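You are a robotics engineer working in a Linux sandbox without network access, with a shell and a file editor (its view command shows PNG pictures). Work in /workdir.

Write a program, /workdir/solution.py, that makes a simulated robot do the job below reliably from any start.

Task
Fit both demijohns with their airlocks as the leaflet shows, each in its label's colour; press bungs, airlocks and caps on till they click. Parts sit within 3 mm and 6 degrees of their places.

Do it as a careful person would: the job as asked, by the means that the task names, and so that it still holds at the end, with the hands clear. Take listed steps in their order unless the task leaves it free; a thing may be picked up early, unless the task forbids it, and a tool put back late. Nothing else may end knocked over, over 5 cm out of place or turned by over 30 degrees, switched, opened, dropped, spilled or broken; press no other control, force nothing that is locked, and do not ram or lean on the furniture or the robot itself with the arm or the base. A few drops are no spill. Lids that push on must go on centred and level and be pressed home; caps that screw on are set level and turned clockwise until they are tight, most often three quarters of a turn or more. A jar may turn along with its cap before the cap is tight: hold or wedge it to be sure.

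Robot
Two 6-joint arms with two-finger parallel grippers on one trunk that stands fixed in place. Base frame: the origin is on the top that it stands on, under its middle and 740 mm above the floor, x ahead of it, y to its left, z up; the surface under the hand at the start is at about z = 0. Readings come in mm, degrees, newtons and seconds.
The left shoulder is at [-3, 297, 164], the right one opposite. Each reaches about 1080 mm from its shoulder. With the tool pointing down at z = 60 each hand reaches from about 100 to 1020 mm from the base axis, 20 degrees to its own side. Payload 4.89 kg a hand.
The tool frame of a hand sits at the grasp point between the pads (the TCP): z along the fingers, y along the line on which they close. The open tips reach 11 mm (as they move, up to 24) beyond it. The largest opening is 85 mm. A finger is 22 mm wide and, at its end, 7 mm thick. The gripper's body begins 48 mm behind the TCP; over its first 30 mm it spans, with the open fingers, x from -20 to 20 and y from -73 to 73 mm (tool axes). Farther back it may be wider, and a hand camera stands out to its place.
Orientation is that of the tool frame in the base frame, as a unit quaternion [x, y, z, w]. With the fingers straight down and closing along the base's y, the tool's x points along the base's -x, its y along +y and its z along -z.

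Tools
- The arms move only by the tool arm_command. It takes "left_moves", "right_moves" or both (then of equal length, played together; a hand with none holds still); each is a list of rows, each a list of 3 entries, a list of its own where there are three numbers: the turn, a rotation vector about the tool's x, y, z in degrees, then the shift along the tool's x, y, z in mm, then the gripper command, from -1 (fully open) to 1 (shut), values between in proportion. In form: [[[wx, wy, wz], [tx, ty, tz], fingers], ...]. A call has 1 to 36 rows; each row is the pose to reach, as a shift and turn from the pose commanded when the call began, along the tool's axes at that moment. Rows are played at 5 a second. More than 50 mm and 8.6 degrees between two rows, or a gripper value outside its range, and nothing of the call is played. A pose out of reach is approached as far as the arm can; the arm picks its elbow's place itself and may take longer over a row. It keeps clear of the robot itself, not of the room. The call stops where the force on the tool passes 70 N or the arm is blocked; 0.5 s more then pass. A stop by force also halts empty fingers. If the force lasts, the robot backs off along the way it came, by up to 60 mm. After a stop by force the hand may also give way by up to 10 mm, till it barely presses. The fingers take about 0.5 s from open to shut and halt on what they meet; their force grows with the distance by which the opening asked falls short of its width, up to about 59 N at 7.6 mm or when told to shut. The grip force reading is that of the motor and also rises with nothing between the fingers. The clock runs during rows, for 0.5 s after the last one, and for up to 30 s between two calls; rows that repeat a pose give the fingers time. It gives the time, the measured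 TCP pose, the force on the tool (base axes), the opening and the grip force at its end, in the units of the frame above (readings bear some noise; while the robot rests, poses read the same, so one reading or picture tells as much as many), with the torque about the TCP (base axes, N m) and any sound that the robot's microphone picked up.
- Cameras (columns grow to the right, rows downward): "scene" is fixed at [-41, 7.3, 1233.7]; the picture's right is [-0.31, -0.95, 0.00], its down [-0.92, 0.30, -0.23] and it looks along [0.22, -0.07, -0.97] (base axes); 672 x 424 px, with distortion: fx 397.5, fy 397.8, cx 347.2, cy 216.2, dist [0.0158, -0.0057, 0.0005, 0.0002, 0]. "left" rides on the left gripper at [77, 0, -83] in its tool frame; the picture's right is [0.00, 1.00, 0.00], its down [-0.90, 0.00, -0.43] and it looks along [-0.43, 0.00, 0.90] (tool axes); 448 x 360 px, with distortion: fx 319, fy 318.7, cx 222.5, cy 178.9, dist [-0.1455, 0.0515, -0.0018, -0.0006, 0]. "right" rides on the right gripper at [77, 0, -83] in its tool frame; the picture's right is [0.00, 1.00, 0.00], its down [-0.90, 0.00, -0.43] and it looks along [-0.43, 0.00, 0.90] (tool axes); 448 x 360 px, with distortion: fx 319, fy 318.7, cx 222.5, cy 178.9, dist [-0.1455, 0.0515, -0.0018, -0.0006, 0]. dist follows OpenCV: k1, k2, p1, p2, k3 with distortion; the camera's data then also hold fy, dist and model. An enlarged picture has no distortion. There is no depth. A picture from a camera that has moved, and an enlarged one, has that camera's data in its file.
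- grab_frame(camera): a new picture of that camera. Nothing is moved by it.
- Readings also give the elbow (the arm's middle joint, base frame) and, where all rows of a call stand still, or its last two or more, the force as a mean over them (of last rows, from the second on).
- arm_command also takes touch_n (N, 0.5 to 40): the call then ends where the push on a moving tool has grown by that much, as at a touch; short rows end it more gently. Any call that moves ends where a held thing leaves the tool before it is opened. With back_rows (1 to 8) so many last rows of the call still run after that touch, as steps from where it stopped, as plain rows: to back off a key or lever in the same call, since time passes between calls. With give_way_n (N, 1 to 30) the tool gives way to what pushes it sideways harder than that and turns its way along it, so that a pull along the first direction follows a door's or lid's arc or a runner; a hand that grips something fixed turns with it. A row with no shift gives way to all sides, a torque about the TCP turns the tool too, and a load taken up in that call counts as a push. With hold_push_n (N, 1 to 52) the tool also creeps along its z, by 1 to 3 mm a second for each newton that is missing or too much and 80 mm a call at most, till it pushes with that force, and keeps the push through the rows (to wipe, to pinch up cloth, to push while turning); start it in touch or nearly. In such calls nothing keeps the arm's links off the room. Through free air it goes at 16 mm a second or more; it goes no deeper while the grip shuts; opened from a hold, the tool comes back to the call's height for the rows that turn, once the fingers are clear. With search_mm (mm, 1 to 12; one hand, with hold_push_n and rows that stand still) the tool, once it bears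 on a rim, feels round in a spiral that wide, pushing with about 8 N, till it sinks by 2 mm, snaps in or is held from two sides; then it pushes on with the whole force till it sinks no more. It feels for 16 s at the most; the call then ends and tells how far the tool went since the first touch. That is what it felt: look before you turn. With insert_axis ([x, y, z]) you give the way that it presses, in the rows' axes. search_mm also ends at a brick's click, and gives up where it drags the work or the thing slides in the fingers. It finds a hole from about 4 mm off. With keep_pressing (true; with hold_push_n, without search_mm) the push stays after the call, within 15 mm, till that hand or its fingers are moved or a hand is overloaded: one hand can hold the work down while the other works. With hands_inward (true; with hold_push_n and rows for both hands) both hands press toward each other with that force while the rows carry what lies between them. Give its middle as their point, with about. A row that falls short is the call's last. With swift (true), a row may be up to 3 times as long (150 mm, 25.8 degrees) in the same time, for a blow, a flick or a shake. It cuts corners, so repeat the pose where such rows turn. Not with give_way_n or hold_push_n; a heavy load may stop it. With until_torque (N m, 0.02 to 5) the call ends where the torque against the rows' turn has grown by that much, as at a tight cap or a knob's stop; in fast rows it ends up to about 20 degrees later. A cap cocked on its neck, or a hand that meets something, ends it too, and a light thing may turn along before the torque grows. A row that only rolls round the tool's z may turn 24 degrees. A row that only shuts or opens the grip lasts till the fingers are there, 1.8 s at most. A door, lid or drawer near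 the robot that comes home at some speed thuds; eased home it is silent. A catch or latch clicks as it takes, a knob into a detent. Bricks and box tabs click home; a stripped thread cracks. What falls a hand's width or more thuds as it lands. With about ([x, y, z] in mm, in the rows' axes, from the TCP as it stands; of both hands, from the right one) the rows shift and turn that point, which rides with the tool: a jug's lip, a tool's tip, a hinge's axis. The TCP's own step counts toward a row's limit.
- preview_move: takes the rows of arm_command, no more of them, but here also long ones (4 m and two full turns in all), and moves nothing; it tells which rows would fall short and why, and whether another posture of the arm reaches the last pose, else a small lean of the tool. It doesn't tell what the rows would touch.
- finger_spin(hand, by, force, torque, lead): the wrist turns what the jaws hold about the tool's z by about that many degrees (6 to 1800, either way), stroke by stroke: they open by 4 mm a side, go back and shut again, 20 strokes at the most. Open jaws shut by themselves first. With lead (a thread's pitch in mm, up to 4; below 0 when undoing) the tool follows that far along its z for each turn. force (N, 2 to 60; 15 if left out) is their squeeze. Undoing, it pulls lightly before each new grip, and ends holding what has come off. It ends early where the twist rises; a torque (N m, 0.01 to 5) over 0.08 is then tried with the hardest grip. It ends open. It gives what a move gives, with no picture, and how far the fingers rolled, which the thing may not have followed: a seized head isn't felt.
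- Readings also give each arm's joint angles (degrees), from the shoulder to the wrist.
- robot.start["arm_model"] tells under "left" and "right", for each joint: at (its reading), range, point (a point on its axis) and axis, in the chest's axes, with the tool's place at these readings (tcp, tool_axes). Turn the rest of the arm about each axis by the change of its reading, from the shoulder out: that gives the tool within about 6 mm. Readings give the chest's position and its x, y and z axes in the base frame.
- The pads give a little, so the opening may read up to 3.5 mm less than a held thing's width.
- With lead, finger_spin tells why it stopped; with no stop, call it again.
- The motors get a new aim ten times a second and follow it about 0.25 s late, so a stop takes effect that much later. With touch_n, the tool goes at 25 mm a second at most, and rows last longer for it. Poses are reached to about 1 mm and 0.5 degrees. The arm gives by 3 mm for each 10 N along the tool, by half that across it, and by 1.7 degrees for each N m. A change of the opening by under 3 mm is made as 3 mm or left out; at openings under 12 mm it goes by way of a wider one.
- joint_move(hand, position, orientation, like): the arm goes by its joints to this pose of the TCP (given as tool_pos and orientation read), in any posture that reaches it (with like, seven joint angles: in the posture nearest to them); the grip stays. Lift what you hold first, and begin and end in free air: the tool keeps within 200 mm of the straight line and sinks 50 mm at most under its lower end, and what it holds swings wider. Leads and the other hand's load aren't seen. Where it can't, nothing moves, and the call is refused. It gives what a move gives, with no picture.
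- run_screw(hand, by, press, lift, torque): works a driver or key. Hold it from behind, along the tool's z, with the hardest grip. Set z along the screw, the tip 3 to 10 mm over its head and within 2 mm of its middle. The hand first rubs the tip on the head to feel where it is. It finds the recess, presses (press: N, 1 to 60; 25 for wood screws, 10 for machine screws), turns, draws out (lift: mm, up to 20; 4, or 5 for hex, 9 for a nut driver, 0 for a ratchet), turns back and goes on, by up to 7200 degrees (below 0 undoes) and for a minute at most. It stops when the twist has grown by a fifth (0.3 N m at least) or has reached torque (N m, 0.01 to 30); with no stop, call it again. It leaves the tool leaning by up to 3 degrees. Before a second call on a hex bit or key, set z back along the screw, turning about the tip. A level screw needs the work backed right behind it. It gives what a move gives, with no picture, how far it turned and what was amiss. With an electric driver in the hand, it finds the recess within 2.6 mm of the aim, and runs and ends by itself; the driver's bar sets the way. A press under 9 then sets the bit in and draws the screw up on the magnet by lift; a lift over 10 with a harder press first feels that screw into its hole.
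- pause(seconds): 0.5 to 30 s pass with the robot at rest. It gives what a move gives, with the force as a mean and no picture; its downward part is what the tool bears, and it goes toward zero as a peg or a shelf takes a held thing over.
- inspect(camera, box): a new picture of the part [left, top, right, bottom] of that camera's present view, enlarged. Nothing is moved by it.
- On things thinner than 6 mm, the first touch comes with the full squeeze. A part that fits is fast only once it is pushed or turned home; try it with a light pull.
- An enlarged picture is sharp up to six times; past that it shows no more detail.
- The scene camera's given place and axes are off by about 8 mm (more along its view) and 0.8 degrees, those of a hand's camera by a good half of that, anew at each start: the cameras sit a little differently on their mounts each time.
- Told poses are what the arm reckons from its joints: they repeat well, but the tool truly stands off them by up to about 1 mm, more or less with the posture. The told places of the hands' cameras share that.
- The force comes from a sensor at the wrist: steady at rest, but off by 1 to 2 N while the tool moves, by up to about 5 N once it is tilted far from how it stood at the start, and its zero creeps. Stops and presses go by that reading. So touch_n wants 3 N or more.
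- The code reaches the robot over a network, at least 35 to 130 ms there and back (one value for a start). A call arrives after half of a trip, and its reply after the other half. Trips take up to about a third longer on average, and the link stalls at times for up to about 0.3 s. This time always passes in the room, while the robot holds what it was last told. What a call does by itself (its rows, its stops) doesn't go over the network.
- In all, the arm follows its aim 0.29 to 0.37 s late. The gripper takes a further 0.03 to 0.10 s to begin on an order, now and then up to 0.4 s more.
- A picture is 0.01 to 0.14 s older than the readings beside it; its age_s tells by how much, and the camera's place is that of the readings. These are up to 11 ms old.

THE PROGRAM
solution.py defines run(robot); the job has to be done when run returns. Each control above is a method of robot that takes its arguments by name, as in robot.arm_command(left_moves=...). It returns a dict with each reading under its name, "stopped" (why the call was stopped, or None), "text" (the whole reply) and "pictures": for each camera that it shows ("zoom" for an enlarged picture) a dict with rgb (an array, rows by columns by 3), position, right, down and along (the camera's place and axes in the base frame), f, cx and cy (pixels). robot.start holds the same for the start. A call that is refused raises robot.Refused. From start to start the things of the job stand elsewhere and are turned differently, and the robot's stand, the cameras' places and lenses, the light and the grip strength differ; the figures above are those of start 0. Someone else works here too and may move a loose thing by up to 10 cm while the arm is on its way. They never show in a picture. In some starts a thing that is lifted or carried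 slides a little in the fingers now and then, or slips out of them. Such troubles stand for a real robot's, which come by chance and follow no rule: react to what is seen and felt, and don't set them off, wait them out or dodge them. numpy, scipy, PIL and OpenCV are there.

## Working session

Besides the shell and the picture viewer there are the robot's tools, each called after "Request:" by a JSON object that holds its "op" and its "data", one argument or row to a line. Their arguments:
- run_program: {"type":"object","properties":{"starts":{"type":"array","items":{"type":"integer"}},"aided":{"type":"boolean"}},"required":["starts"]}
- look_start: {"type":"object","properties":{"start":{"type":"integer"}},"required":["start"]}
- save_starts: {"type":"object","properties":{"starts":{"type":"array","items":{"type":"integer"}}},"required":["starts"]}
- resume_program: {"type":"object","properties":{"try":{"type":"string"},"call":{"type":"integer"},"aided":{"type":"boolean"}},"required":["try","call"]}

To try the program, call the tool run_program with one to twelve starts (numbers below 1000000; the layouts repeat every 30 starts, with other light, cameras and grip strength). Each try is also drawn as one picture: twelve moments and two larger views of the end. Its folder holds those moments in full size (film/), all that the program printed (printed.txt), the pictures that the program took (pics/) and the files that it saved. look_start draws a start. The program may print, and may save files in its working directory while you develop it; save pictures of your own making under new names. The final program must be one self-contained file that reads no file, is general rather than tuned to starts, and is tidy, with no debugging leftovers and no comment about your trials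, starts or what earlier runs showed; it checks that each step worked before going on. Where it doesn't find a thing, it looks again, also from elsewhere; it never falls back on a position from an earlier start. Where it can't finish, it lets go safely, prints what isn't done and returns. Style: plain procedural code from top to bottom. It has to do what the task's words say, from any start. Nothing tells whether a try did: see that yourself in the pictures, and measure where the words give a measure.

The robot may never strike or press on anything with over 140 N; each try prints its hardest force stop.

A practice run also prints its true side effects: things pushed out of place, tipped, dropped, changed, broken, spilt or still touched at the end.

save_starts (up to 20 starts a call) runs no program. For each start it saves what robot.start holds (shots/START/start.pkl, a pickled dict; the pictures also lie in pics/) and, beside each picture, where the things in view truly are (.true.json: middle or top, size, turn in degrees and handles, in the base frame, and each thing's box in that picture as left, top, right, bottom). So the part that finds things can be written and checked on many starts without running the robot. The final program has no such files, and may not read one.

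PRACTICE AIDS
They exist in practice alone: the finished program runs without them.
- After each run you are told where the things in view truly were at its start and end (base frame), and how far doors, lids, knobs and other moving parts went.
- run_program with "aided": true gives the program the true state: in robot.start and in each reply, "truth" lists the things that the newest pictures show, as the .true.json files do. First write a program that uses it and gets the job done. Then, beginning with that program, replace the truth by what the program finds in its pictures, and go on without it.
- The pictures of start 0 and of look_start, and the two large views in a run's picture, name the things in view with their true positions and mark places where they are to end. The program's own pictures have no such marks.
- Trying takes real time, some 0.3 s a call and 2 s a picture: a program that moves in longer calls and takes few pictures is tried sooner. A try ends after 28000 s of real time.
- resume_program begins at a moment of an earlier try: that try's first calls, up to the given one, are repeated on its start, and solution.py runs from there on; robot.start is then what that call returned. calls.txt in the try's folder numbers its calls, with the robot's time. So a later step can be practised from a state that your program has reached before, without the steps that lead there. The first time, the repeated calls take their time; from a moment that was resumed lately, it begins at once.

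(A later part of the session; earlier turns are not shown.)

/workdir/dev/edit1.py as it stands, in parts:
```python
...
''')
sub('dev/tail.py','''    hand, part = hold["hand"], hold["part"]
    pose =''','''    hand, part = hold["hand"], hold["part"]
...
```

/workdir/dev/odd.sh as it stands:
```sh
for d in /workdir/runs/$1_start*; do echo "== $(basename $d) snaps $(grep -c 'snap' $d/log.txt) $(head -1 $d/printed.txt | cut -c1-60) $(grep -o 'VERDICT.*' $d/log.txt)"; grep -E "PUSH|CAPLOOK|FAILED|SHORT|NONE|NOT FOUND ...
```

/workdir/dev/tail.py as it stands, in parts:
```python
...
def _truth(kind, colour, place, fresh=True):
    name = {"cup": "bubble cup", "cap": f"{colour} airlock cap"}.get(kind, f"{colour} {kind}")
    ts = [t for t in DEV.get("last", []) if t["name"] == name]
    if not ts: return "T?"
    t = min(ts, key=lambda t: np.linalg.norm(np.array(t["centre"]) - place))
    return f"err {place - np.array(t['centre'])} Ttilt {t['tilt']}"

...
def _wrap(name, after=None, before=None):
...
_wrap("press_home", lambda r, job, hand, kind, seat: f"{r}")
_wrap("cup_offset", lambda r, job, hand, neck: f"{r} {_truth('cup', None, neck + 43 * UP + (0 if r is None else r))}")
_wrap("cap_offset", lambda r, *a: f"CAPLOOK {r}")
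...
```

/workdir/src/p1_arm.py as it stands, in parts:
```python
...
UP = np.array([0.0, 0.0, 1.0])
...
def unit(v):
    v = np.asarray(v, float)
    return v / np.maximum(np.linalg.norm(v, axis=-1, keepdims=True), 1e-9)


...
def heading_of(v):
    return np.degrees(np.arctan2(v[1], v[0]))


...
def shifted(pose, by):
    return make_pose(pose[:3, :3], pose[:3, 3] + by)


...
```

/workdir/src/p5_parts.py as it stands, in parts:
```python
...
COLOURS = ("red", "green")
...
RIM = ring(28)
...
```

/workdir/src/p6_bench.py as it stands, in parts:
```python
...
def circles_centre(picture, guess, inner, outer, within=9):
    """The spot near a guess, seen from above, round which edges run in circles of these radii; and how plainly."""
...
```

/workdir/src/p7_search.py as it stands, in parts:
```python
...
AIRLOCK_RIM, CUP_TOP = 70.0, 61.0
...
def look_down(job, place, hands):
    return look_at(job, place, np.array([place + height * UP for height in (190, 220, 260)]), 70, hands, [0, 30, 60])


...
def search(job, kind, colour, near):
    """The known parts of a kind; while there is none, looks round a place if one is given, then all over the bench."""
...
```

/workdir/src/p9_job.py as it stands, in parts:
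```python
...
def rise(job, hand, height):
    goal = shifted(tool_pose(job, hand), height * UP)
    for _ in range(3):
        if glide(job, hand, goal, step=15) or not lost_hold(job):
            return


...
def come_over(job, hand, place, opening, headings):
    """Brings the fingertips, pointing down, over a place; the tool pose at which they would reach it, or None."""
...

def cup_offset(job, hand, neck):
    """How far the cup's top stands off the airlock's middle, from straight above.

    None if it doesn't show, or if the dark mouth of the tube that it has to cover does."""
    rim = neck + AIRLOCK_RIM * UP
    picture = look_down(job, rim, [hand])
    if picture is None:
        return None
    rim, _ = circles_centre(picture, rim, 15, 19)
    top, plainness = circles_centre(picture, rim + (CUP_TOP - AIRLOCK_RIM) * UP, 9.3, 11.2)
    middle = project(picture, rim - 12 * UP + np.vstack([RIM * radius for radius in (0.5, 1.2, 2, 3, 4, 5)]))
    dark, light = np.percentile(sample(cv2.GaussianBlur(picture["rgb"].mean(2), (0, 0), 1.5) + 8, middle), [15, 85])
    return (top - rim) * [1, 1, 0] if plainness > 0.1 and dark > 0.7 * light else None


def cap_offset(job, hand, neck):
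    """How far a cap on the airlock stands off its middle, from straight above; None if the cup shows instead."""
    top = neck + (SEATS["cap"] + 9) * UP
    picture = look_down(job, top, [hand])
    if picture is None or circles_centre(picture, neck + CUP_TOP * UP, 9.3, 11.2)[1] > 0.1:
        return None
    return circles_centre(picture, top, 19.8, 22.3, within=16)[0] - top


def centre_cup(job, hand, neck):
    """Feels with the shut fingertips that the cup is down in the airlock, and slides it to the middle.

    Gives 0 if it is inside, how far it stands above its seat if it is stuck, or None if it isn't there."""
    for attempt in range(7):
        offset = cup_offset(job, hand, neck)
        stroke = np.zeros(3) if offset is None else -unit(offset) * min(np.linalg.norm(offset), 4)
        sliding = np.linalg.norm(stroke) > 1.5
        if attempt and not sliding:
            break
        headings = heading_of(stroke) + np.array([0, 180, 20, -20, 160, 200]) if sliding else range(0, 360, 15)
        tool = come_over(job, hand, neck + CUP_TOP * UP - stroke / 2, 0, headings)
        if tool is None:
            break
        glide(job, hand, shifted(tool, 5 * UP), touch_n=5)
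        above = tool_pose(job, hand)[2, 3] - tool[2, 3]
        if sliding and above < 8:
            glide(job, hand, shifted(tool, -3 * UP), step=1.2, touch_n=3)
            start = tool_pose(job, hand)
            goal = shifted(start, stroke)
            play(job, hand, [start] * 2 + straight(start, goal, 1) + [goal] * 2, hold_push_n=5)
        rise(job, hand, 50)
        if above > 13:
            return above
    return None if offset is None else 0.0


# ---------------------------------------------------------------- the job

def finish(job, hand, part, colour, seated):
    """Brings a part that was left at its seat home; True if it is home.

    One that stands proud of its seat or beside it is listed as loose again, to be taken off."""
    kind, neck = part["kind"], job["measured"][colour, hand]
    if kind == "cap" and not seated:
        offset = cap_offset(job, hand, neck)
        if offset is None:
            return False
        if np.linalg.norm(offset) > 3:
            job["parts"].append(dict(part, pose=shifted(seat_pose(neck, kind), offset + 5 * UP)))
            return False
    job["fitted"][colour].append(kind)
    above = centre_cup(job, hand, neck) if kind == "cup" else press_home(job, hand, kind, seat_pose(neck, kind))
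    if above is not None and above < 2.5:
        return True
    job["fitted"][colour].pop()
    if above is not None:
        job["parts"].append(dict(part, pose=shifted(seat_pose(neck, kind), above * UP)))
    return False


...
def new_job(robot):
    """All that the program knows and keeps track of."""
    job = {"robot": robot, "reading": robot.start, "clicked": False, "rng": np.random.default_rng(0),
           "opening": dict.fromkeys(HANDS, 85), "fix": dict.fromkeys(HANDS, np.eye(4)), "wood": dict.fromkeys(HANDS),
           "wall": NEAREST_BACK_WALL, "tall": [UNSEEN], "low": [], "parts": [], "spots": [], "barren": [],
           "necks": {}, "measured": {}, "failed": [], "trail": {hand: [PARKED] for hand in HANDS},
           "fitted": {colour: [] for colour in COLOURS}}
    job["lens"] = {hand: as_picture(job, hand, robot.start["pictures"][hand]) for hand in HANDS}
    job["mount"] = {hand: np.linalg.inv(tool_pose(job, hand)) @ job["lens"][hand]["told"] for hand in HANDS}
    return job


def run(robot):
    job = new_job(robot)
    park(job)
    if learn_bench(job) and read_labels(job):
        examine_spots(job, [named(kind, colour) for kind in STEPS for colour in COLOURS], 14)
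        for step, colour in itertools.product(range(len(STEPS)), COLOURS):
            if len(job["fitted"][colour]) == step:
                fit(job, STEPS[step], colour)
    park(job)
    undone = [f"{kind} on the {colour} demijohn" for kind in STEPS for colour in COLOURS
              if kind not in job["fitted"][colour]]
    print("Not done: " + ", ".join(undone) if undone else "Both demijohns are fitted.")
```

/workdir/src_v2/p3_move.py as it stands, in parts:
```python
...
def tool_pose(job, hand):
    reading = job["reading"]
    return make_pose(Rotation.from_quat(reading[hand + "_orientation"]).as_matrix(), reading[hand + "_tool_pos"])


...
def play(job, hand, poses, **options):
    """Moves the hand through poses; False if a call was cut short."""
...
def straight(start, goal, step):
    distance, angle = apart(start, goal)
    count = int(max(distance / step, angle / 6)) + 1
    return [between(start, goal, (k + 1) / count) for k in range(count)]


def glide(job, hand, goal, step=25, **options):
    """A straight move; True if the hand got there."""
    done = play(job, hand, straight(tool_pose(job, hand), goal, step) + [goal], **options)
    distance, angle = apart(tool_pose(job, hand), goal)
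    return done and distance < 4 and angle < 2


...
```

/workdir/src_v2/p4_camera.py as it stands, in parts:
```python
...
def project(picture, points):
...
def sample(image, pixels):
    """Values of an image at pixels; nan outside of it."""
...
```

```bash
cd /workdir; grep -n -B14 -A14 "force on" runs/039_start112/log.txt | cut -c1-190; sed -n 190,206p runs/039_start112/calls.txt; ls runs/039_start112 runs/039_start112/pics | head -30; grep -E "circles_centre.*(198|212)\. " runs/039_start112/log.txt
```

```text
88-[ 442.1]     circles_centre [320.1  16.6 259. ] d [-0.3  0.6  0. ] plain 0.71 r9.3 #180 cpu 0.0
89-[ 442.1]    cup_offset [-0.3  0.6 -0. ] err [-0.5  0.6  0. ] Ttilt 0 #180 cpu 0.1
90-[ 442.1]   centre_cup 0.0 #180 cpu 0.3
91-[ 442.1]  fit === red cup True #180 cpu 2.2
92-[ 442.1]  fit > green cup
93-[ 442.1]   choose_plan left w21 cost 12.9 direct True grip [13.5  0.  32. ] pitch -30.0 open 41 lean 30 park -35.0 #180 cpu 0.8
94-[ 445.4]   circles_centre [ 320.4 -154.1  268. ] d [ 0.4 -0.6  0. ] plain 0.48 r15 #182 cpu 0.0
95-[ 451.1]    still_there True [211.5 372.2  18. ] tilt 0 hd 0 m 0.97/448 err [-0.5 -0.8  0. ] Ttilt 0 #184 cpu 0.0
96-[ 456.6]    still_there True [210.9 372.6  18. ] tilt 0 hd 0 m 0.72/311 err [-1.1 -0.4  0. ] Ttilt 0 #186 cpu 0.0
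97-[ 458.5]    set_fingers GRIP 15 w 20.5 gf 40.0 #187 cpu 0.0
98-[ 476.5]    lower above -0.2 w 20.5 F [0.2, 0.3, 1.2] #192 cpu 0.0
99-[ 485.2]     circles_centre [ 319.8 -153.8  268. ] d [-0.6  0.3  0. ] plain 0.38 r15 #196 cpu 0.0
100-[ 485.2]     circles_centre [ 318.5 -151.4  259. ] d [-1.3  2.4  0. ] plain 0.81 r9.3 #196 cpu 0.0
101-[ 485.2]    cup_offset [-1.3  2.4 -0. ] err [0.1 1.3 0. ] Ttilt 0 #196 cpu 0.1
102:[ 494.9]    !! call 200 stopped in row 5 (left hand): the force on the tool passed its limit at 70 N (the readings are from after the  []
103-[ 499.4]     circles_centre [ 319.7 -153.8  268. ] d [-0.7  0.3  0. ] plain 0.33 r15 #203 cpu 0.0
104-[ 499.4]     circles_centre [ 316.8 -151.7  259. ] d [-2.9  2.1  0. ] plain 0.67 r9.3 #203 cpu 0.0
105-[ 499.4]    cup_offset [-2.9  2.1 -0. ] err [0.5 1.  0. ] Ttilt 0 #203 cpu 0.1
106-[ 514.9]     circles_centre [ 320.7 -154.4  268. ] d [ 0.3 -0.3  0. ] plain 0.50 r15 #210 cpu 0.1
107-[ 514.9]     circles_centre [ 320.  -154.5  259. ] d [-0.7 -0.1  0. ] plain 0.77 r9.3 #210 cpu 0.0
108-[ 514.9]    cup_offset [-0.7 -0.1 -0. ] err [0.7 0.8 0. ] Ttilt 0 #210 cpu 0.2
109-[ 514.9]   centre_cup 0.0 #210 cpu 0.5
110-[ 514.9]  fit === green cup True #210 cpu 1.5
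111-[ 514.9]  fit > red cap
112-[ 514.9]   choose_plan right w42 cost 7.2 direct True grip [-3.  0. 20.] pitch 15.0 open 62 lean 15 park -35.0 #210 cpu 0.8
113-[ 524.3]    still_there True [ 296.5 -494.5    6. ] tilt 0 hd 0 m 0.95/1460 err [ 1.5 -0.5  0. ] Ttilt 0 #213 cpu 0.0
114-[ 529.9]    still_there True [ 296.5 -494.9    6. ] tilt 0 hd 0 m 0.95/1586 err [ 1.5 -0.9  0. ] Ttilt 0 #215 cpu 0.0
115-[ 532.2]    set_fingers GRIP 35 w 41.6 gf 49.9 #216 cpu 0.0
116-[ 532.2]    has_slid ok gain 0.00 [-3.6  0.  19.6] pitch 15.0 w 41.6 tilt 0 err [ 1.2 -1.2 -0. ] Ttilt 0 #217 cpu 0.0
190 470.4 s arm_command
191 472.9 s arm_command
192 476.5 s arm_command
193 478.1 s arm_command
194 480.2 s arm_command
195 485.2 s arm_command
196 485.2 s inspect
197 488.1 s arm_command
198 491.2 s arm_command
199 493.5 s arm_command
200 494.9 s arm_command
201 496.7 s arm_command
202 499.4 s arm_command
203 499.5 s inspect
204 503.1 s arm_command
205 506.3 s arm_command
206 508.4 s arm_command
runs/039_start112:
calls.txt
dump.pkl
film
film.png
log.txt
pics
printed.txt
solution.py

runs/039_start112/pics:
000_left.json
000_left.png
000_right.json
000_right.png
000_scene.json
000_scene.png
005_left.json
005_left.png
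008_left.json
008_left.png
010_left.json
010_left.png
013_left.json
013_left.png
015_left.json
015_left.png
019_right.json
019_right.png
022_right.json
[ 163.8]   circles_centre [321.4  15.7 198. ] d [ 1.4 -3.3  0. ] plain 0.25 r15 #61 cpu 0.2
[ 163.8]   circles_centre [321.4  15.7 198. ] d [0. 0. 0.] plain 0.25 r15 #62 cpu 0.2
[ 214.0]   circles_centre [ 320.  -153.5  198. ] d [ 0.  -2.5  0. ] plain 0.39 r15 #87 cpu 0.2
```

```bash
cd /workdir; cat > dev/n1.py <<'E'
import glob,re,numpy as np
np.set_printoptions(precision=1,suppress=True,linewidth=170)
E=[];C=[];slides=[]
for f in sorted(glob.glob('runs/03[0-9]_start*/log.txt')):
    L=open(f).read().splitlines()
    for i,l in enumerate(L):
        m=re.search(r'circles_centre \[\s*([-\d.]+)\s+([-\d.]+)\s+([-\d.]+)\s*\].*plain ([\d.]+) r([\d.]+)',l)
        if m and m[5] in('15','19'):
            p=np.array([float(m[1]),float(m[2])]);t=np.array([round((p[0]-20)/50)*50+20,round((p[1]-5)/10)*10+5])
            (C if 'r9.3' in L[i+1] else E).append((*(p-t),float(m[3])))
        m=re.search(r'cup_offset \[\s*([-\d.]+)\s+([-\d.]+)',l)
        if m: slides.append((f,np.hypot(float(m[1]),float(m[2]))))
for n,A in(('neck',E),('cuprim',C)):
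    A=np.array(A);d=np.hypot(A[:,0],A[:,1]);print(n,len(A),A[:,:2].mean(0),A[:,:2].std(0),np.percentile(d,[50,80,90,97,100]))
d=np.array([s[1] for s in slides]);print(len(d),np.percentile(d,[25,50,75,90,97]),(d>1.5).mean())
E
python3 dev/n1.py; grep -h "force on" runs/03[0-9]_start*/log.txt | wc -l; grep  "force on" runs/0[23][0-9]_start*/log.txt | cut -c1-150
```

```text
neck 315 [0.1 0.5] [0.7 0.7] [0.9 1.4 1.6 1.8 3.2]
cuprim 260 [0.1 0.2] [0.5 0.8] [0.9 1.2 1.4 1.8 1.9]
248 [0.5 0.9 1.7 2.9 4.3] 0.27419354838709675
1
runs/027_start24/log.txt:[1227.8]     !! call 492 stopped in row 7 (left hand): the force on the tool passed its limit at 70 N (the readings are from 
runs/039_start112/log.txt:[ 494.9]    !! call 200 stopped in row 5 (left hand): the force on the tool passed its limit at 70 N (the readings are from 
```

```bash
cd /workdir; cp solution.py dev/keep_solution.py; cat src/p1_arm.py src/p2_room.py src/p3_move.py > solution.py; cat >> solution.py <<'E'

def run(robot):
    job={"robot":robot,"reading":robot.start,"clicked":False,"opening":{"left":0,"right":85}}
    print(robot.start["text"][:900])
    hand="left"
    start=tool_pose(job,hand); goal=shifted(start,np.array([1.3,-2.4,0]))
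    play(job, hand, [start] * 2 + straight(start, goal, 1) + [goal] * 2, hold_push_n=5)
    print(job["reading"]["text"][:1500])
    print(job["reading"]["stopped"])
E
cat dev/mk.sh
```

```text
cd /workdir; cat src/p[0-9]*.py > solution.py; for f in "$@"; do cat dev/$f >> solution.py; done; python -c "import ast;ast.parse(open('/workdir/solution.py').read())"; wc -l solution.py
```

Request:
{"op": "resume_program", "data": {
  "try": "039_start112",
  "call": 199,
  "aided": true
}}

```text
start 112: the program ran to its end; ended at 495 s after 1 calls; force stops 1, the hardest at 70 N; side effects: sr float2 is still touched; picture: runs/040_start112/film.png
truly, at the start (base frame, mm): bubble cup middle [191.0, -6.0, 18.0], turned -34.0 degrees; red bung middle [444.0, 135.0, 15.0], turned -52.0 degrees; red airlock middle [505.0, -280.0, 18.0], turned -53.0 degrees; red airlock cap middle [295.0, -494.0, 6.0], turned -67.0 degrees; green bung middle [192.0, 64.0, 15.0], turned 39.0 degrees; green airlock middle [442.0, -197.0, 39.0], turned -34.0 degrees; green airlock cap middle [223.0, -113.0, 6.0], turned -5.0 degrees; airlock block middle [310.0, -330.0, 14.0], turned -90.0 degrees; airlock leaflet middle [629.0, 292.0, 133.0], turned -84.0 degrees
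truly, at the end (base frame, mm): bubble cup middle [317.0, -153.0, 241.0], turned -15.0 degrees; red bung middle [320.0, 15.0, 197.0], turned -59.0 degrees; red airlock middle [320.0, 15.0, 229.0], turned -140.0 degrees; red airlock cap middle [295.0, -494.0, 6.0], turned -67.0 degrees; green bung middle [320.0, -155.0, 197.0], turned 2.0 degrees; green airlock middle [320.0, -155.0, 229.0], turned -32.0 degrees; green airlock cap middle [223.0, -113.0, 6.0], turned -5.0 degrees; airlock block middle [310.0, -330.0, 14.0], turned -90.0 degrees; bung block middle [310.0, 190.0, 10.0], turned -90.0 degrees
clock: 493.5
left_tool_pos: [319.7, -152.8, 283.0]
left_orientation: [0.756, -0.655, -0.002, -0.001]
left_contact_force: [-0.3, 0.2, 0.7]
left_wrist_torque: [-0.04, -0.03, 0.01]
left_grip_width: 0.0
left_finger_force: 41.9
left_joint angles: [53.3, 17.2, 0.0, 79.3, 96.3, 90.0, 151.5]
left_elbow: [129.9, 314.9, 570.1]
right_tool_pos: [389.8, -487.4, 450.4]
right_orientation: [0.3, 0.954, -0.001, -0.001]
right_contact_force: [0.0, 0.6, -0.5]
right_wrist_torque: [-0.07, 0.02, 0.0]
right_grip_width: 27.5
right_finger_force: 0.0
right_joint angles: [-34.8, -21.9, 0.0, 91.9, 69.8, 90.2, 0.1]
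right_elbow: [-65.9, -323.9, 558.1]
left joints allow a turn about the tool's z of: [320.0, -20.0]
chest position: [-0.1, 0.0, 164.0]
chest axes: [[1.0, 0.0, 0.0], [0.0, 1.0, 0.0], [0.0, 0.0, 1.0]]
stopped in row 8 (left hand): the force on the tool changed by as much as was asked; the commanded pose now l
clock: 494.9
left_tool_pos: [319.8, -152.7, 283.0]
left_orientation: [0.756, -0.655, -0.002, -0.001]
left_contact_force: [-0.3, -0.4, 0.5]
left_wrist_torque: [-0.01, -0.02, 0.01]
left_grip_width: 0.0
left_finger_force: 41.9
left_joint angles: [53.3, 17.2, 0.0, 79.3, 96.3, 90.0, 151.5]
left_elbow: [129.9, 314.9, 570.1]
right_tool_pos: [389.8, -487.4, 450.4]
right_orientation: [0.3, 0.954, -0.001, -0.001]
right_contact_force: [0.1, 0.3, -0.3]
right_wrist_torque: [-0.04, 0.03, 0.01]
right_grip_width: 27.5
right_finger_force: 0.1
right_joint angles: [-34.8, -21.9, 0.0, 91.9, 69.8, 90.2, 0.1]
right_elbow: [-65.9, -323.9, 558.1]
left joints allow a turn about the tool's z of: [320.0, -20.0]
chest position: [-0.1, 0.0, 164.0]
chest axes: [[1.0, 0.0, 0.0], [0.0, 1.0, 0.0], [0.0, 0.0, 1.0]]
stops so far: 1, the hardest at 70 N
stopped in row 5 (left hand): the force on the tool passed its limit at 70 N (the readings are from after the stop); the commanded pose is now the measured one
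stopped in row 5 (left hand): the force on the tool passed its limit at 70 N (the readings are from after the stop); the commanded pose is now the measured one
```

```bash
cd /workdir; cat src/p1_arm.py src/p2_room.py src/p3_move.py > solution.py; cat >> solution.py <<'E'

def show(job, tag):
    r=job["reading"]; t=[t for t in job["robot"].grab_frame(camera="left").get("truth",[]) if t["name"]=="bubble cup"]
    print(tag, r["clock"], r["left_tool_pos"], r["left_contact_force"], r["left_wrist_torque"], (r["stopped"] or "")[:70], [(x["centre"],x["tilt"]) for x in t])
def run(robot):
    job={"robot":robot,"reading":robot.start,"clicked":False,"opening":{"left":0,"right":85}}
    hand="left"
    show(job,"start")
    for k in range(4):
        play(job, hand, [shifted(tool_pose(job,hand),-0.5*UP)]*2)
        show(job,"down")
    for k in range(4):
        play(job, hand, [shifted(tool_pose(job,hand),np.array([.33,-.6,0]))]*2)
        show(job,"side")
E
```

```text
(no output)
```

Request:
{"op": "resume_program", "data": {
  "try": "039_start112",
  "call": 199,
  "aided": true
}}

```text
start 112: the program ran to its end; ended at 503 s after 17 calls; force stops 1, the hardest at 70 N; side effects: sr float2 is still touched; picture: runs/041_start112/film.png
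truly, at the start (base frame, mm): bubble cup middle [191.0, -6.0, 18.0], turned -34.0 degrees; red bung middle [444.0, 135.0, 15.0], turned -52.0 degrees; red airlock middle [505.0, -280.0, 18.0], turned -53.0 degrees; red airlock cap middle [295.0, -494.0, 6.0], turned -67.0 degrees; green bung middle [192.0, 64.0, 15.0], turned 39.0 degrees; green airlock middle [442.0, -197.0, 39.0], turned -34.0 degrees; green airlock cap middle [223.0, -113.0, 6.0], turned -5.0 degrees; airlock block middle [310.0, -330.0, 14.0], turned -90.0 degrees; airlock leaflet middle [629.0, 292.0, 133.0], turned -84.0 degrees
truly, at the end (base frame, mm): bubble cup middle [318.0, -153.0, 241.0], turned -15.0 degrees; red bung middle [320.0, 15.0, 197.0], turned -59.0 degrees; red airlock cap middle [295.0, -494.0, 6.0], turned -67.0 degrees; green bung middle [320.0, -155.0, 197.0], turned 2.0 degrees; green airlock middle [320.0, -155.0, 229.0], turned -32.0 degrees; green airlock cap middle [223.0, -113.0, 6.0], turned -5.0 degrees; airlock block middle [310.0, -330.0, 14.0], turned -90.0 degrees; bung block middle [310.0, 190.0, 10.0], turned -90.0 degrees
start 493.5 [319.7, -152.8, 283.0] [-0.3, 0.2, 0.7] [-0.04, -0.03, 0.01] stopped in row 8 (left hand): the force on the tool changed by as much [([319.0, -153.0, 241.0], 0)]
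down 494.7 [319.7, -152.8, 283.0] [-0.5, 0.1, 0.5] [-0.01, -0.06, 0.01]  [([319.0, -153.0, 241.0], 0)]
down 496.0 [319.7, -152.8, 282.9] [-0.6, 0.4, 2.7] [-0.02, -0.06, 0.01]  [([319.0, -153.0, 241.0], 0)]
down 497.2 [319.7, -152.8, 282.9] [-0.6, 0.4, 2.6] [-0.03, -0.06, 0.01]  [([319.0, -153.0, 241.0], 0)]
down 498.4 [319.7, -152.8, 282.9] [-0.6, 0.6, 4.8] [-0.02, -0.03, 0.02]  [([319.0, -153.0, 241.0], 0)]
side 499.6 [320.1, -153.1, 283.0] [-1.5, 1.7, 5.6] [0.02, 0.0, 0.01]  [([319.0, -153.0, 241.0], 1)]
side 500.8 [320.1, -153.2, 283.0] [0.1, 0.2, 1.2] [-0.03, -0.03, 0.01] stopped in row 2 (left hand): the force on the tool passed its limit a [([317.0, -153.0, 241.0], 0)]
side 502.0 [320.2, -153.2, 283.0] [-0.3, -0.1, 0.3] [-0.03, -0.04, 0.01]  [([317.0, -153.0, 241.0], 0)]
side 503.2 [320.9, -153.6, 283.0] [-0.5, 0.2, 0.5] [-0.03, -0.05, 0.0]  [([318.0, -153.0, 241.0], 1)]
```

```bash
cd /workdir; python3 - <<'E'
p='src/p9_job.py';s=open(p).read()
a=s.index('def cup_offset(');b=s.index('def cap_offset(')
s=s[:a]+'''def cup_offset(job, hand, neck):
    """From straight above: the neck's place as the airlock's rim shows it, and how far the cup's top stands off it.

    The latter is None if the cup doesn't show, or if the dark mouth of the tube that it has to cover does."""
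    rim = neck + AIRLOCK_RIM * UP
    picture = look_down(job, rim, [hand])
    if picture is None:
        return neck, None
    rim, _ = circles_centre(picture, rim, 15, 19)
    top, plainness = circles_centre(picture, rim + (CUP_TOP - AIRLOCK_RIM) * UP, 9.3, 11.2)
    middle = project(picture, rim - 12 * UP + np.vstack([RIM * radius for radius in (0.5, 1.2, 2, 3, 4, 5)]))
    dark, light = np.percentile(sample(cv2.GaussianBlur(picture["rgb"].mean(2), (0, 0), 1.5) + 8, middle), [15, 85])
    if plainness < 0.1 or dark < 0.7 * light:
        return neck, None
    return rim - AIRLOCK_RIM * UP, (top - rim) * [1, 1, 0]


'''+s[b:]
a=s.index('def centre_cup(');b=s.index('# ---------------------------------------------------------------- the job')
s=s[:a]+'''def centre_cup(job, hand, colour):
    """Feels with the shut fingertips that the cup is down in the airlock, and slides it to the middle.

    Gives 0 if it is inside, how far it stands above its seat if it is stuck, or None if it isn't there."""
    neck, run_up = job["measured"][colour, hand], 0.5
    for attempt in range(9):
        seen_neck, offset = cup_offset(job, hand, neck)
        neck = (neck + seen_neck) / 2
        aside = 0 if offset is None else np.linalg.norm(offset)
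        sliding = aside > 1.9
        if attempt == 8 or (attempt and not sliding):
            break
        stroke = -unit(offset) * min(aside, 4) if sliding else np.zeros(3)
        headings = heading_of(stroke) + np.array([0, 180, 20, -20, 160, 200]) if sliding else range(0, 360, 15)
        tool = come_over(job, hand, neck + CUP_TOP * UP - run_up * stroke, 0, headings)
        if tool is None:
            break
        glide(job, hand, shifted(tool, 5 * UP), touch_n=5)
        above = tool_pose(job, hand)[2, 3] - tool[2, 3]
        if above > 8:
            run_up = max(run_up - 0.3, -0.1)
        elif sliding:
            glide(job, hand, shifted(tool, -3 * UP), step=1.2, touch_n=3)
            start = tool_pose(job, hand)
            goal = shifted(start, stroke)
            play(job, hand, [start] * 2 + straight(start, goal, 1) + [goal] * 2, hold_push_n=5)
        rise(job, hand, 50)
        if above > 13:
            return above
    if aside > 3:
        job["amiss"].append(f"centring the cup on the {colour} demijohn")
    return None if offset is None else 0.0


'''+s[b:]
s=s.replace('above = centre_cup(job, hand, neck) if','above = centre_cup(job, hand, colour) if')
s=s.replace('''"fitted": {colour: [] for colour in COLOURS}}''','''"fitted": {colour: [] for colour in COLOURS}, "amiss": []}''')
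s=s.replace('''              if kind not in job["fitted"][colour]]
''','''              if kind not in job["fitted"][colour]] + job["amiss"]
''')
open(p,'w').write(s)
p='dev/tail.py';s=open(p).read()
s=s.replace('''_wrap("cup_offset", lambda r, job, hand, neck: f"{r} {_truth('cup', None, neck + 43 * UP + (0 if r is None else r))}")''','''_wrap("cup_offset", lambda r, job, hand, neck: f"{r[1]} {_truth('cup', None, r[0] + 43 * UP + (0 if r[1] is None else r[1]))}")''')
open(p,'w').write(s)
E
sh dev/mk.sh tail.py
```

```text
2015 solution.py
```

Request:
{"op": "run_program", "data": {
  "starts": [113,112,121,122,123,124],
  "aided": true
}}

```text
start 113: the program ran to its end; ended at 649 s after 267 calls; force stops 0; side effects: none; picture: runs/042_start113/film.png
truly, at the start (base frame, mm): bubble cup middle [359.0, 209.0, 18.0], turned -41.0 degrees; bubble cup middle [363.0, 156.0, 18.0], turned 30.0 degrees; red bung middle [366.0, 399.0, 15.0], turned -121.0 degrees; red airlock middle [331.0, -339.0, 18.0], turned 119.0 degrees; red airlock cap middle [1.0, -193.0, 6.0], turned -18.0 degrees; green bung middle [50.0, 199.0, 15.0], turned -64.0 degrees; green airlock middle [138.0, 29.0, 18.0], turned 58.0 degrees; green airlock cap middle [233.0, -376.0, 6.0], turned -107.0 degrees; airlock leaflet middle [516.0, 352.0, 133.0], turned -91.0 degrees; bung block middle [260.0, 290.0, 10.0], turned -90.0 degrees
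truly, at the end (base frame, mm): bubble cup middle [271.0, -54.0, 241.0], turned -75.0 degrees; bubble cup middle [270.0, 115.0, 241.0], turned 15.0 degrees; red bung middle [270.0, 115.0, 197.0], turned 180.0 degrees; red airlock middle [270.0, 115.0, 229.0], turned -118.0 degrees; red airlock cap middle [270.0, 115.0, 266.0], turned -154.0 degrees; green bung middle [270.0, -55.0, 197.0], turned -30.0 degrees; green airlock middle [270.0, -55.0, 229.0], turned -45.0 degrees; green airlock cap middle [270.0, -55.0, 266.0], turned 101.0 degrees; airlock leaflet middle [516.0, 352.0, 133.0], turned -91.0 degrees
Both demijohns are fitted.
calls 266 pics 73 cpu 42 clock 648.7 MB 912

start 112: the program ran to its end; ended at 662 s after 274 calls; force stops 0; side effects: none; picture: runs/042_start112/film.png
truly, at the start (base frame, mm): bubble cup middle [191.0, -6.0, 18.0], turned -34.0 degrees; red bung middle [444.0, 135.0, 15.0], turned -52.0 degrees; red airlock middle [505.0, -280.0, 18.0], turned -53.0 degrees; red airlock cap middle [295.0, -494.0, 6.0], turned -67.0 degrees; green bung middle [192.0, 64.0, 15.0], turned 39.0 degrees; green airlock middle [442.0, -197.0, 39.0], turned -34.0 degrees; green airlock cap middle [223.0, -113.0, 6.0], turned -5.0 degrees; airlock block middle [310.0, -330.0, 14.0], turned -90.0 degrees; airlock leaflet middle [629.0, 292.0, 133.0], turned -84.0 degrees
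truly, at the end (base frame, mm): bubble cup middle [320.0, 14.0, 241.0], turned -19.0 degrees; bubble cup middle [321.0, -154.0, 241.0], turned -102.0 degrees; red bung middle [320.0, 15.0, 197.0], turned -59.0 degrees; green bung middle [320.0, -155.0, 197.0], turned 13.0 degrees; green airlock middle [320.0, -155.0, 229.0], turned -18.0 degrees; green airlock cap middle [320.0, -155.0, 266.0], turned -8.0 degrees
Both demijohns are fitted.
calls 273 pics 80 cpu 43 clock 661.5 MB 477

start 121: the program ran to its end; ended at 610 s after 258 calls; force stops 0; side effects: none; picture: runs/042_start121/film.png
truly, at the start (base frame, mm): bubble cup middle [216.0, 82.0, 18.0], turned 16.0 degrees; bubble cup middle [227.0, -29.0, 18.0], turned 83.0 degrees; red bung middle [426.0, 292.0, 15.0], turned -123.0 degrees; red airlock middle [307.0, -411.0, 18.0], turned 153.0 degrees; red airlock cap middle [207.0, -178.0, 6.0], turned -140.0 degrees; green bung middle [422.0, 190.0, 15.0], turned -153.0 degrees; green airlock middle [398.0, -244.0, 39.0], turned -117.0 degrees; green airlock cap middle [108.0, -197.0, 6.0], turned -58.0 degrees; airlock leaflet middle [621.0, 203.0, 133.0], turned -96.0 degrees; airlock block middle [310.0, -330.0, 14.0], turned -90.0 degrees; bung block middle [310.0, 190.0, 10.0], turned -90.0 degrees
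truly, at the end (base frame, mm): bubble cup middle [319.0, -154.0, 241.0], turned 2.0 degrees; bubble cup middle [320.0, 14.0, 241.0], turned 67.0 degrees; red bung middle [320.0, 15.0, 197.0], turned -128.0 degrees; red airlock middle [320.0, 15.0, 229.0], turned -22.0 degrees; red airlock cap middle [320.0, 15.0, 266.0], turned -75.0 degrees; green bung middle [320.0, -155.0, 197.0], turned 179.0 degrees; green airlock middle [320.0, -155.0, 229.0], turned -98.0 degrees; green airlock cap middle [320.0, -155.0, 266.0], turned -78.0 degrees
Both demijohns are fitted.
calls 257 pics 71 cpu 41 clock 609.6 MB 488

start 122: the program ran to its end; ended at 621 s after 263 calls; force stops 1, the hardest at 70 N; side effects: none; picture: runs/042_start122/film.png
truly, at the start (base frame, mm): bubble cup middle [360.0, 213.0, 18.0], turned 176.0 degrees; bubble cup middle [400.0, 374.0, 18.0], turned 106.0 degrees; red bung middle [326.0, 481.0, 15.0], turned -127.0 degrees; red airlock middle [358.0, -341.0, 18.0], turned -35.0 degrees; red airlock cap middle [209.0, -410.0, 6.0], turned 117.0 degrees; green bung middle [275.0, 214.0, 16.0], turned 113.0 degrees; green airlock middle [202.0, -83.0, 18.0], turned 143.0 degrees; green airlock cap middle [200.0, -201.0, 6.0], turned 86.0 degrees; airlock leaflet middle [618.0, 304.0, 133.0], turned -103.0 degrees; airlock block middle [310.0, -230.0, 14.0], turned -90.0 degrees; bung block middle [310.0, 290.0, 10.0], turned -90.0 degrees
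truly, at the end (base frame, mm): bubble cup middle [320.0, 116.0, 241.0], turned 178.0 degrees; bubble cup middle [321.0, -54.0, 241.0], turned 14.0 degrees; red bung middle [320.0, 115.0, 197.0], turned 4.0 degrees; red airlock middle [320.0, 115.0, 229.0], turned -125.0 degrees; red airlock cap middle [320.0, 115.0, 266.0], turned -6.0 degrees; green bung middle [320.0, -55.0, 197.0], turned 129.0 degrees; green airlock middle [320.0, -55.0, 229.0], turned -149.0 degrees; green airlock cap middle [320.0, -55.0, 266.0], turned 100.0 degrees
Both demijohns are fitted.
calls 262 pics 76 cpu 40 clock 620.9 MB 610

start 123: the program ran to its end; ended at 720 s after 292 calls; force stops 0; side effects: none; picture: runs/042_start123/film.png
truly, at the start (base frame, mm): bubble cup middle [177.0, 234.0, 18.0], turned -120.0 degrees; bubble cup middle [168.0, 77.0, 18.0], turned 132.0 degrees; red bung middle [256.0, 427.0, 15.0], turned 114.0 degrees; red airlock middle [383.0, -160.0, 21.0], turned -138.0 degrees; red airlock cap middle [378.0, -372.0, 6.0], turned 165.0 degrees; green bung middle [210.0, 161.0, 15.0], turned -8.0 degrees; green airlock middle [201.0, -11.0, 18.0], turned -15.0 degrees; green airlock cap middle [204.0, -373.0, 6.0], turned 53.0 degrees; airlock leaflet middle [601.0, 317.0, 133.0], turned -69.0 degrees; bung block middle [310.0, 290.0, 10.0], turned -90.0 degrees; airlock block middle [310.0, -230.0, 14.0], turned -90.0 degrees
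truly, at the end (base frame, mm): bubble cup middle [320.0, 114.0, 241.0], turned -105.0 degrees; bubble cup middle [320.0, -55.0, 241.0], turned -28.0 degrees; red bung middle [320.0, 115.0, 197.0], turned 44.0 degrees; red airlock middle [320.0, 115.0, 229.0], turned -52.0 degrees; red airlock cap middle [320.0, 115.0, 266.0], turned -129.0 degrees; green bung middle [320.0, -55.0, 197.0], turned -32.0 degrees; green airlock middle [320.0, -55.0, 229.0], turned -47.0 degrees; green airlock cap middle [320.0, -55.0, 266.0], turned -114.0 degrees
Both demijohns are fitted.
calls 291 pics 87 cpu 47 clock 719.6 MB 640

start 124: the program ran to its end; ended at 656 s after 281 calls; force stops 0; side effects: none; picture: runs/042_start124/film.png
truly, at the start (base frame, mm): bubble cup middle [186.0, 213.0, 18.0], turned 138.0 degrees; bubble cup middle [453.0, 261.0, 18.0], turned -94.0 degrees; red bung middle [409.0, 430.0, 15.0], turned 78.0 degrees; red airlock middle [449.0, -174.0, 18.0], turned -19.0 degrees; red airlock cap middle [318.0, -323.0, 6.0], turned -140.0 degrees; green bung middle [272.0, 393.0, 15.0], turned -16.0 degrees; green airlock middle [341.0, -166.0, 18.0], turned 0.0 degrees; green airlock cap middle [196.0, -77.0, 6.0], turned 31.0 degrees; airlock leaflet middle [586.0, 306.0, 133.0], turned -91.0 degrees; bung block middle [310.0, 290.0, 10.0], turned -90.0 degrees; airlock block middle [310.0, -230.0, 14.0], turned -90.0 degrees
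truly, at the end (base frame, mm): bubble cup middle [320.0, 116.0, 241.0], turned -176.0 degrees; bubble cup middle [320.0, -54.0, 241.0], turned -135.0 degrees; red bung middle [320.0, 115.0, 197.0], turned 32.0 degrees; red airlock middle [320.0, 115.0, 229.0], turned -113.0 degrees; red airlock cap middle [320.0, 115.0, 266.0], turned -86.0 degrees; green bung middle [320.0, -55.0, 197.0], turned 16.0 degrees; green airlock middle [320.0, -55.0, 229.0], turned 16.0 degrees; green airlock cap middle [320.0, -55.0, 266.0], turned 14.0 degrees
Both demijohns are fitted.
calls 280 pics 81 cpu 46 clock 655.6 MB 768
```

```bash
cd /workdir; sh dev/odd.sh 042 130 8; grep -B10 -A8 "force on" runs/042_start122/log.txt | cut -c1-170
```

```text
== 042_start112 snaps 6 Both demijohns are fitted. VERDICT all within
[488.9] !! call 197  14 (left hand): LEFT ['heard: thud']
[488.9] travel FAILED left [51.6 1.3 97.6 129. 85.8 -7.3] from [16.3 -14.5 119.6 101.2 96. 90.3] #197
== 042_start113 snaps 6 Both demijohns are fitted. VERDICT all within
== 042_start121 snaps 6 Both demijohns are fitted. VERDICT all within
== 042_start122 snaps 6 Both demijohns are fitted. VERDICT all within
[177.5] still_there False [326.4 481.6 15.1] tilt 0 hd 0 m -1.00/1622 err [86.4 35.6 0.1] Ttilt 0 #67
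[244.0] !! call 99  6 (left hand): the force on the tool passed its limit at 70 N (the readings are from after the ['heard: snap']
== 042_start123 snaps 6 Both demijohns are fitted. VERDICT all within
[391.4] has_slid SLID gain 1.00 [16.8 0. 11.6] pitch -104.2 w 36.0 tilt 1 err [2. -1.5 -2.4] Ttilt 1 #150
[450.5] travel FAILED left [29.9 -15.4 100.2 84.7 90. 14.9] from [46.6 -22.8 116.1 112.1 92.4 -0.9] #173
[540.0] note_loose_things spots 24 #215
== 042_start124 snaps 6 Both demijohns are fitted. VERDICT all within
[97.2] recognise NONE at [194.9 -80. 28. ] white (2 pics) #39
[388.9] put_down done #159
[ 194.6]    recognise red bung [239.9 446.2  15.1] tilt 0 hd 0 m [95. 96.] err [-0.1  0.2  0.1] Ttilt 0 #76 cpu 0.8
[ 194.6]   choose_plan left w42 cost 9.7 direct True grip [ 7.5  0.  26. ] pitch -15.0 open 62 lean 15 park -35.0 #76 cpu 0.7
[ 198.3]    still_there True [239.4 446.   15.1] tilt 0 hd 0 m 0.96/1602 err [-0.6  0.   0.1] Ttilt 0 #78 cpu 0.0
[ 203.9]    still_there True [240.4 446.   15.1] tilt 0 hd 0 m 0.94/1483 err [0.4 0.  0.1] Ttilt 0 #80 cpu 0.0
[ 206.2]    set_fingers GRIP 32 w 36.8 gf 26.4 #81 cpu 0.0
[ 206.2]    has_slid ok gain 0.00 [ 8.2 -0.  27.2] pitch -15.1 w 36.8 tilt 0 err [ 0.5 -0.3  0.1] Ttilt 0 #82 cpu 0.0
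[ 209.0]    has_slid ok gain 0.00 [ 8.2 -0.  27.2] pitch -15.1 w 36.8 tilt 0 err [ 0.4  0.4 -0.2] Ttilt 0 #84 cpu 0.0
[ 216.9]    has_slid ok gain 0.00 [ 8.2 -0.  27.2] pitch -15.1 w 36.8 tilt 0 err [-0.2  0.6 -0.5] Ttilt 0 #86 cpu 0.0
[ 224.1]    lower above 0.7 w 42.0 F [0.3, -0.3, 0.7] #89 cpu 0.0
[ 234.2]    lower above 0.8 w 14.4 F [0.9, -0.4, 1.5] #94 cpu 0.0
[ 244.0]    !! call 99 stopped in row 6 (left hand): the force on the tool passed its limit at 70 N (the readings are from after the  ['heard: snap']
[ 245.8]   press_home -0.4804314527996496 #100 cpu 0.0
[ 245.8]  fit === red bung True #100 cpu 4.0
[ 245.8]  fit > green bung
[ 245.8]   choose_plan left w42 cost 15.0 direct True grip [ 7.5  0.  26. ] pitch -15.0 open 62 lean 15 park -35.0 #100 cpu 1.6
[ 250.6]   circles_centre [320.1 -54.2 198. ] d [ 2.1 -1.2  0. ] plain 0.40 r15 #102 cpu 0.1
[ 256.1]    still_there True [274.9 214.1  15.1] tilt 0 hd 0 m 0.98/1603 err [-0.1  0.1 -0.9] Ttilt 5 #104 cpu 0.0
[ 261.7]    still_there True [274.8 213.7  15.1] tilt 0 hd 0 m 0.99/1490 err [-0.2 -0.3 -0.9] Ttilt 5 #106 cpu 0.0
[ 263.3]    set_fingers GRIP 32 w 36.8 gf 26.4 #107 cpu 0.0
```

```bash
cd /workdir; grep -B6 -A8 "travel FAILED" runs/042_start123/log.txt | cut -c1-170; cat src/p2_room.py
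```

```text
[ 428.0]  fit > red cup
[ 428.0]   choose_plan left w21 cost 5.9 direct True grip [ 0.  0. 35.] pitch 0.0 open 41 lean 0 park -35.0 #165 cpu 1.3
[ 438.6]    still_there True [168.6  78.1  18. ] tilt 0 hd 0 m 1.07/427 err [0.6 1.1 0. ] Ttilt 0 #168 cpu 0.0
[ 444.2]    still_there True [168.6  78.   18. ] tilt 0 hd 0 m 0.99/443 err [0.6 1.  0. ] Ttilt 0 #170 cpu 0.0
[ 445.8]    set_fingers GRIP 15 w 20.8 gf 29.5 #171 cpu 0.0
[ 450.5]     !! call 173 stopped in row 7 (left hand): the held thing left the tool; the commanded pose is now the measured one []
[ 450.5]    travel FAILED left [ 29.9 -15.4 100.2  84.7  90.   14.9] from [ 46.6 -22.8 116.1 112.1  92.4  -0.9] #173 cpu 0.1
[ 450.5]   choose_plan left w21 cost 8.1 direct True grip [-6.  0. 35.] pitch 15.0 open 41 lean 15 park -35.0 #173 cpu 0.9
[ 454.1]    still_there True [177.7 234.4  18. ] tilt 0 hd 0 m 1.00/415 err [0.7 0.4 0. ] Ttilt 0 #175 cpu 0.0
[ 459.6]    still_there True [177.2 234.4  18. ] tilt 0 hd 0 m 0.94/480 err [0.2 0.4 0. ] Ttilt 0 #177 cpu 0.0
[ 461.2]    set_fingers GRIP 15 w 20.4 gf 28.2 #178 cpu 0.0
[ 474.5]    lower above -0.6 w 20.4 F [-0.4, 0.7, 2.4] #183 cpu 0.0
[ 479.8]     circles_centre [320.6 115.6 268. ] d [ 1.2 -0.4  0. ] plain 0.33 r15 #187 cpu 0.1
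[ 479.8]     circles_centre [318.9 113.  259. ] d [-1.7 -2.6  0. ] plain 0.76 r9.3 #187 cpu 0.0
[ 479.8]    cup_offset [-1.7 -2.6 -0. ] err [0.9 1.  0. ] Ttilt 0 #187 cpu 0.1


# ---------------------------------------------------------------- keeping clear

def box(pose, half):
    return {"pose": pose, "half": np.array(half, float)}


def drum(pose, radius, low, high):
    middle = make_pose(pose[:3, :3], apply(pose, [0, 0, (low + high) / 2]))
    return {"pose": middle, "half": np.array([radius, (high - low) / 2])}


def solid_distance(solid, points):
    local = (points - solid["pose"][:3, 3]) @ solid["pose"][:3, :3]
    if len(solid["half"]) == 2:
        local = np.stack([np.hypot(local[..., 0], local[..., 1]), local[..., 2]], -1)
    over = np.abs(local) - solid["half"]
    return np.sqrt((np.maximum(over, 0) ** 2).sum(-1)) + np.minimum(over.max(-1), 0)


def rod_distance(a, b, points):
    along, offset = (b - a)[:, None], points - a[:, None]
    share = np.clip((offset * along).sum(-1) / (along * along).sum(-1), 0, 1)
    return np.sqrt(((offset - share[..., None] * along) ** 2).sum(-1))


MAST = [drum(np.eye(4), 46, 0, 100), box(make_pose(np.eye(3), [-20, 0, 105]), [98, 27, 20]),
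        drum(pose_along([-5, 0, 100], [-140, 0, 660]), 30, 0, 720),
        box(make_pose(np.eye(3), [-110, 0, 1050]), [130, 90, 260])]
CUPBOARD = box(make_pose(np.eye(3), [1110, 980, 1170]), [500, 1250, 500])
SIDE_WALL = box(make_pose(np.eye(3), [0, -1290, 0]), [2000, 500, 2000])
NEAREST_BACK_WALL = 750.0
OVER_BENCH, IN_ROOM = [[-20, -640, 0], [680, 640, 480]], [[-60, -1200, 0], [900, 1200, 800]]


def clearance(hand, joints, solids, other, opening, load, floor, slack):
    """For rows of joint angles: the room left to the things around, and to the robot's own limits.

    The arm's links count as thicker by slack against the things around."""
    joints = np.atleast_2d(joints)
    own = 2 * np.minimum(joints - JOINT_LOW, JOINT_HIGH - joints).min(1)
    room = np.full(len(joints), -1.0)
    valid = own > -8
    if not valid.any():
        return room, own
    tools, links = skeleton(hand, joints[valid])
    balls = hand_balls(opening) if load is None else np.vstack([hand_balls(opening), load])
    points = balls[:, :3] @ tools[:, :3, :3].transpose(0, 2, 1) + tools[:, None, :3, 3]
    radii = balls[:, 3]
    margins = np.where(balls[:, 0] > 50, 4, 29)
    near_self = [(rod_distance(*links["fore"][:2], points) - radii - margins).min(1) - links["fore"][2],
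                 np.linalg.norm((links["link"][1] - links["foot"][0])[:, :2], axis=1) - WRIST_SIDE - 20]
    for name, count in (("link", 3), ("wrist", 3), ("fore", 8), ("elbow", 3), ("upper", 8)):
        if name == "wrist":
            for a, b, radius in (links["foot"], links["shoulder"], links["upper"]):
                near_self.append((rod_distance(a, b, points) - radii).min(1) - radius - 29)
        a, b, radius = links[name]
        points = np.hstack([points, a[:, None] + np.linspace(0, 1, count)[:, None] * (b - a)[:, None]])
        radii = np.r_[radii, np.full(count, radius + 2.0)]
    for a, b, radius in other:
        near_self.append((rod_distance(a, b, points) - radii).min(1) - radius - 30)
    own[valid] = np.minimum(own[valid], np.min(near_self, 0))
    gaps = np.minimum(points[..., 2] - radii - floor, 60)
    radii = radii + slack * (np.arange(len(radii)) >= len(balls))
    flat, flat_gaps, flat_radii = points.reshape(-1, 3), gaps.reshape(-1), np.tile(radii, len(points))
    for solid in solids + MAST + [CUPBOARD, SIDE_WALL]:
        top = solid["pose"][2, 3] + np.linalg.norm(solid["half"])
        low = np.flatnonzero(flat[:, 2] - flat_radii < top + 40)
        flat_gaps[low] = np.minimum(flat_gaps[low], solid_distance(solid, flat[low]) - flat_radii[low])
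    room[valid] = gaps.min(1)
    return room, own


def arm_rods(hand, joints):
    """A resting arm as rods that the other arm keeps clear of."""
    tools, links = skeleton(hand, joints)
    parts = [([0, 0, -260], [0, 0, -100], 44), ([0, -55, -70], [0, 55, -70], 22),
             ([0, -48, -5], [0, 48, -5], 22), ([0, 0, -110], [85, 0, -100], 22)]
    return list(links.values()) + [(apply(tools[0], [a]), apply(tools[0], [b]), r) for a, b, r in parts]


def joint_line(a, b, step=2.0):
    count = int(np.abs((b - a) * [2, 2, 1.5, 1, 1, 0.6]).max() / step) + 2
    return np.linspace(a, b, count)


def joint_cost(a, b):
    return np.linalg.norm((a - b) * [1.5, 1.5, 1.2, 0.8, 0.8, 0.5], axis=-1)


def find_way(hand, start, goal, check, carrying, own_margin, trail, rng):
    """Corner points in joint space from start to goal, or None.

    check gives the clearance of joint rows; trail holds corners that the arm has come by."""
    ends = np.array([start, goal])
    end_room, end_own = check(ends)
    end_tools = skeleton(hand, ends)[0]
    if end_own[1] < -4:
        return None
    bounds = np.vstack([OVER_BENCH if carrying else IN_ROOM, end_tools[:, :3, 3] - 10, end_tools[:, :3, 3] + 10])
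    low, high = bounds.min(0), bounds.max(0)

    def free(rows):
        room, own = check(rows)
        tools = skeleton(hand, rows)[0]
        need_room, need_own = 22.0, own_margin
        for k in (0, 1):
            away = np.linalg.norm(tools[:, :3, 3] - end_tools[k, :3, 3], axis=1) + joint_cost(rows, ends[k])
            need_room = np.minimum(need_room, end_room[k] - 1 + 0.12 * away)
            need_own = np.minimum(need_own, end_own[k] - 1.5 + 0.04 * away)
        return (room >= need_room) & (own >= need_own) & ((tools[:, :3, 3] > low) & (tools[:, :3, 3] < high)).all(1)

    def joined(a, b):
        line = joint_line(a, b)
        return free(line[3::6] if len(line) > 12 else line).all() and free(line).all()

    def grown(tree, via):
        """A way from the tree's root to via, by one of the tree's ways; or None."""
        ways = sorted(tree, key=lambda way: joint_cost(way[-1], via) + 12 * len(way))
        for way in tree[:1] + [way for way in ways[:2] if len(way) > 1]:
            if joined(way[-1], via):
                tree.append(way + [via])
                return tree[-1]
        return None

    if joined(start, goal):
        return [start, goal]
    trees = [[start]], [[goal]]
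    for spread in (10, 18, 28, 40, 55, 10, 18, 28):
        along = start + rng.uniform(0, 1, (70, 1)) * (goal - start)
        branches = [tree[k][-1] for tree in trees for k in rng.integers(len(tree), size=15)]
        raised = [shifted(tool, [rng.normal(spread, spread), rng.normal(0, spread), rng.uniform(30, 300)])
                  for tool in end_tools for _ in range(15)]
        vias = np.vstack([np.vstack([along, branches]) + rng.normal(0, spread, (100, 6)), joints_for(hand, raised), trail])
        vias = vias[free(vias)]
        for via in vias[np.argsort(joint_cost(vias, start) + joint_cost(vias, goal))][:40]:
            first, second = (grown(tree, via) for tree in trees)
            if first and second:
                return first + second[-2::-1]
    return None
```

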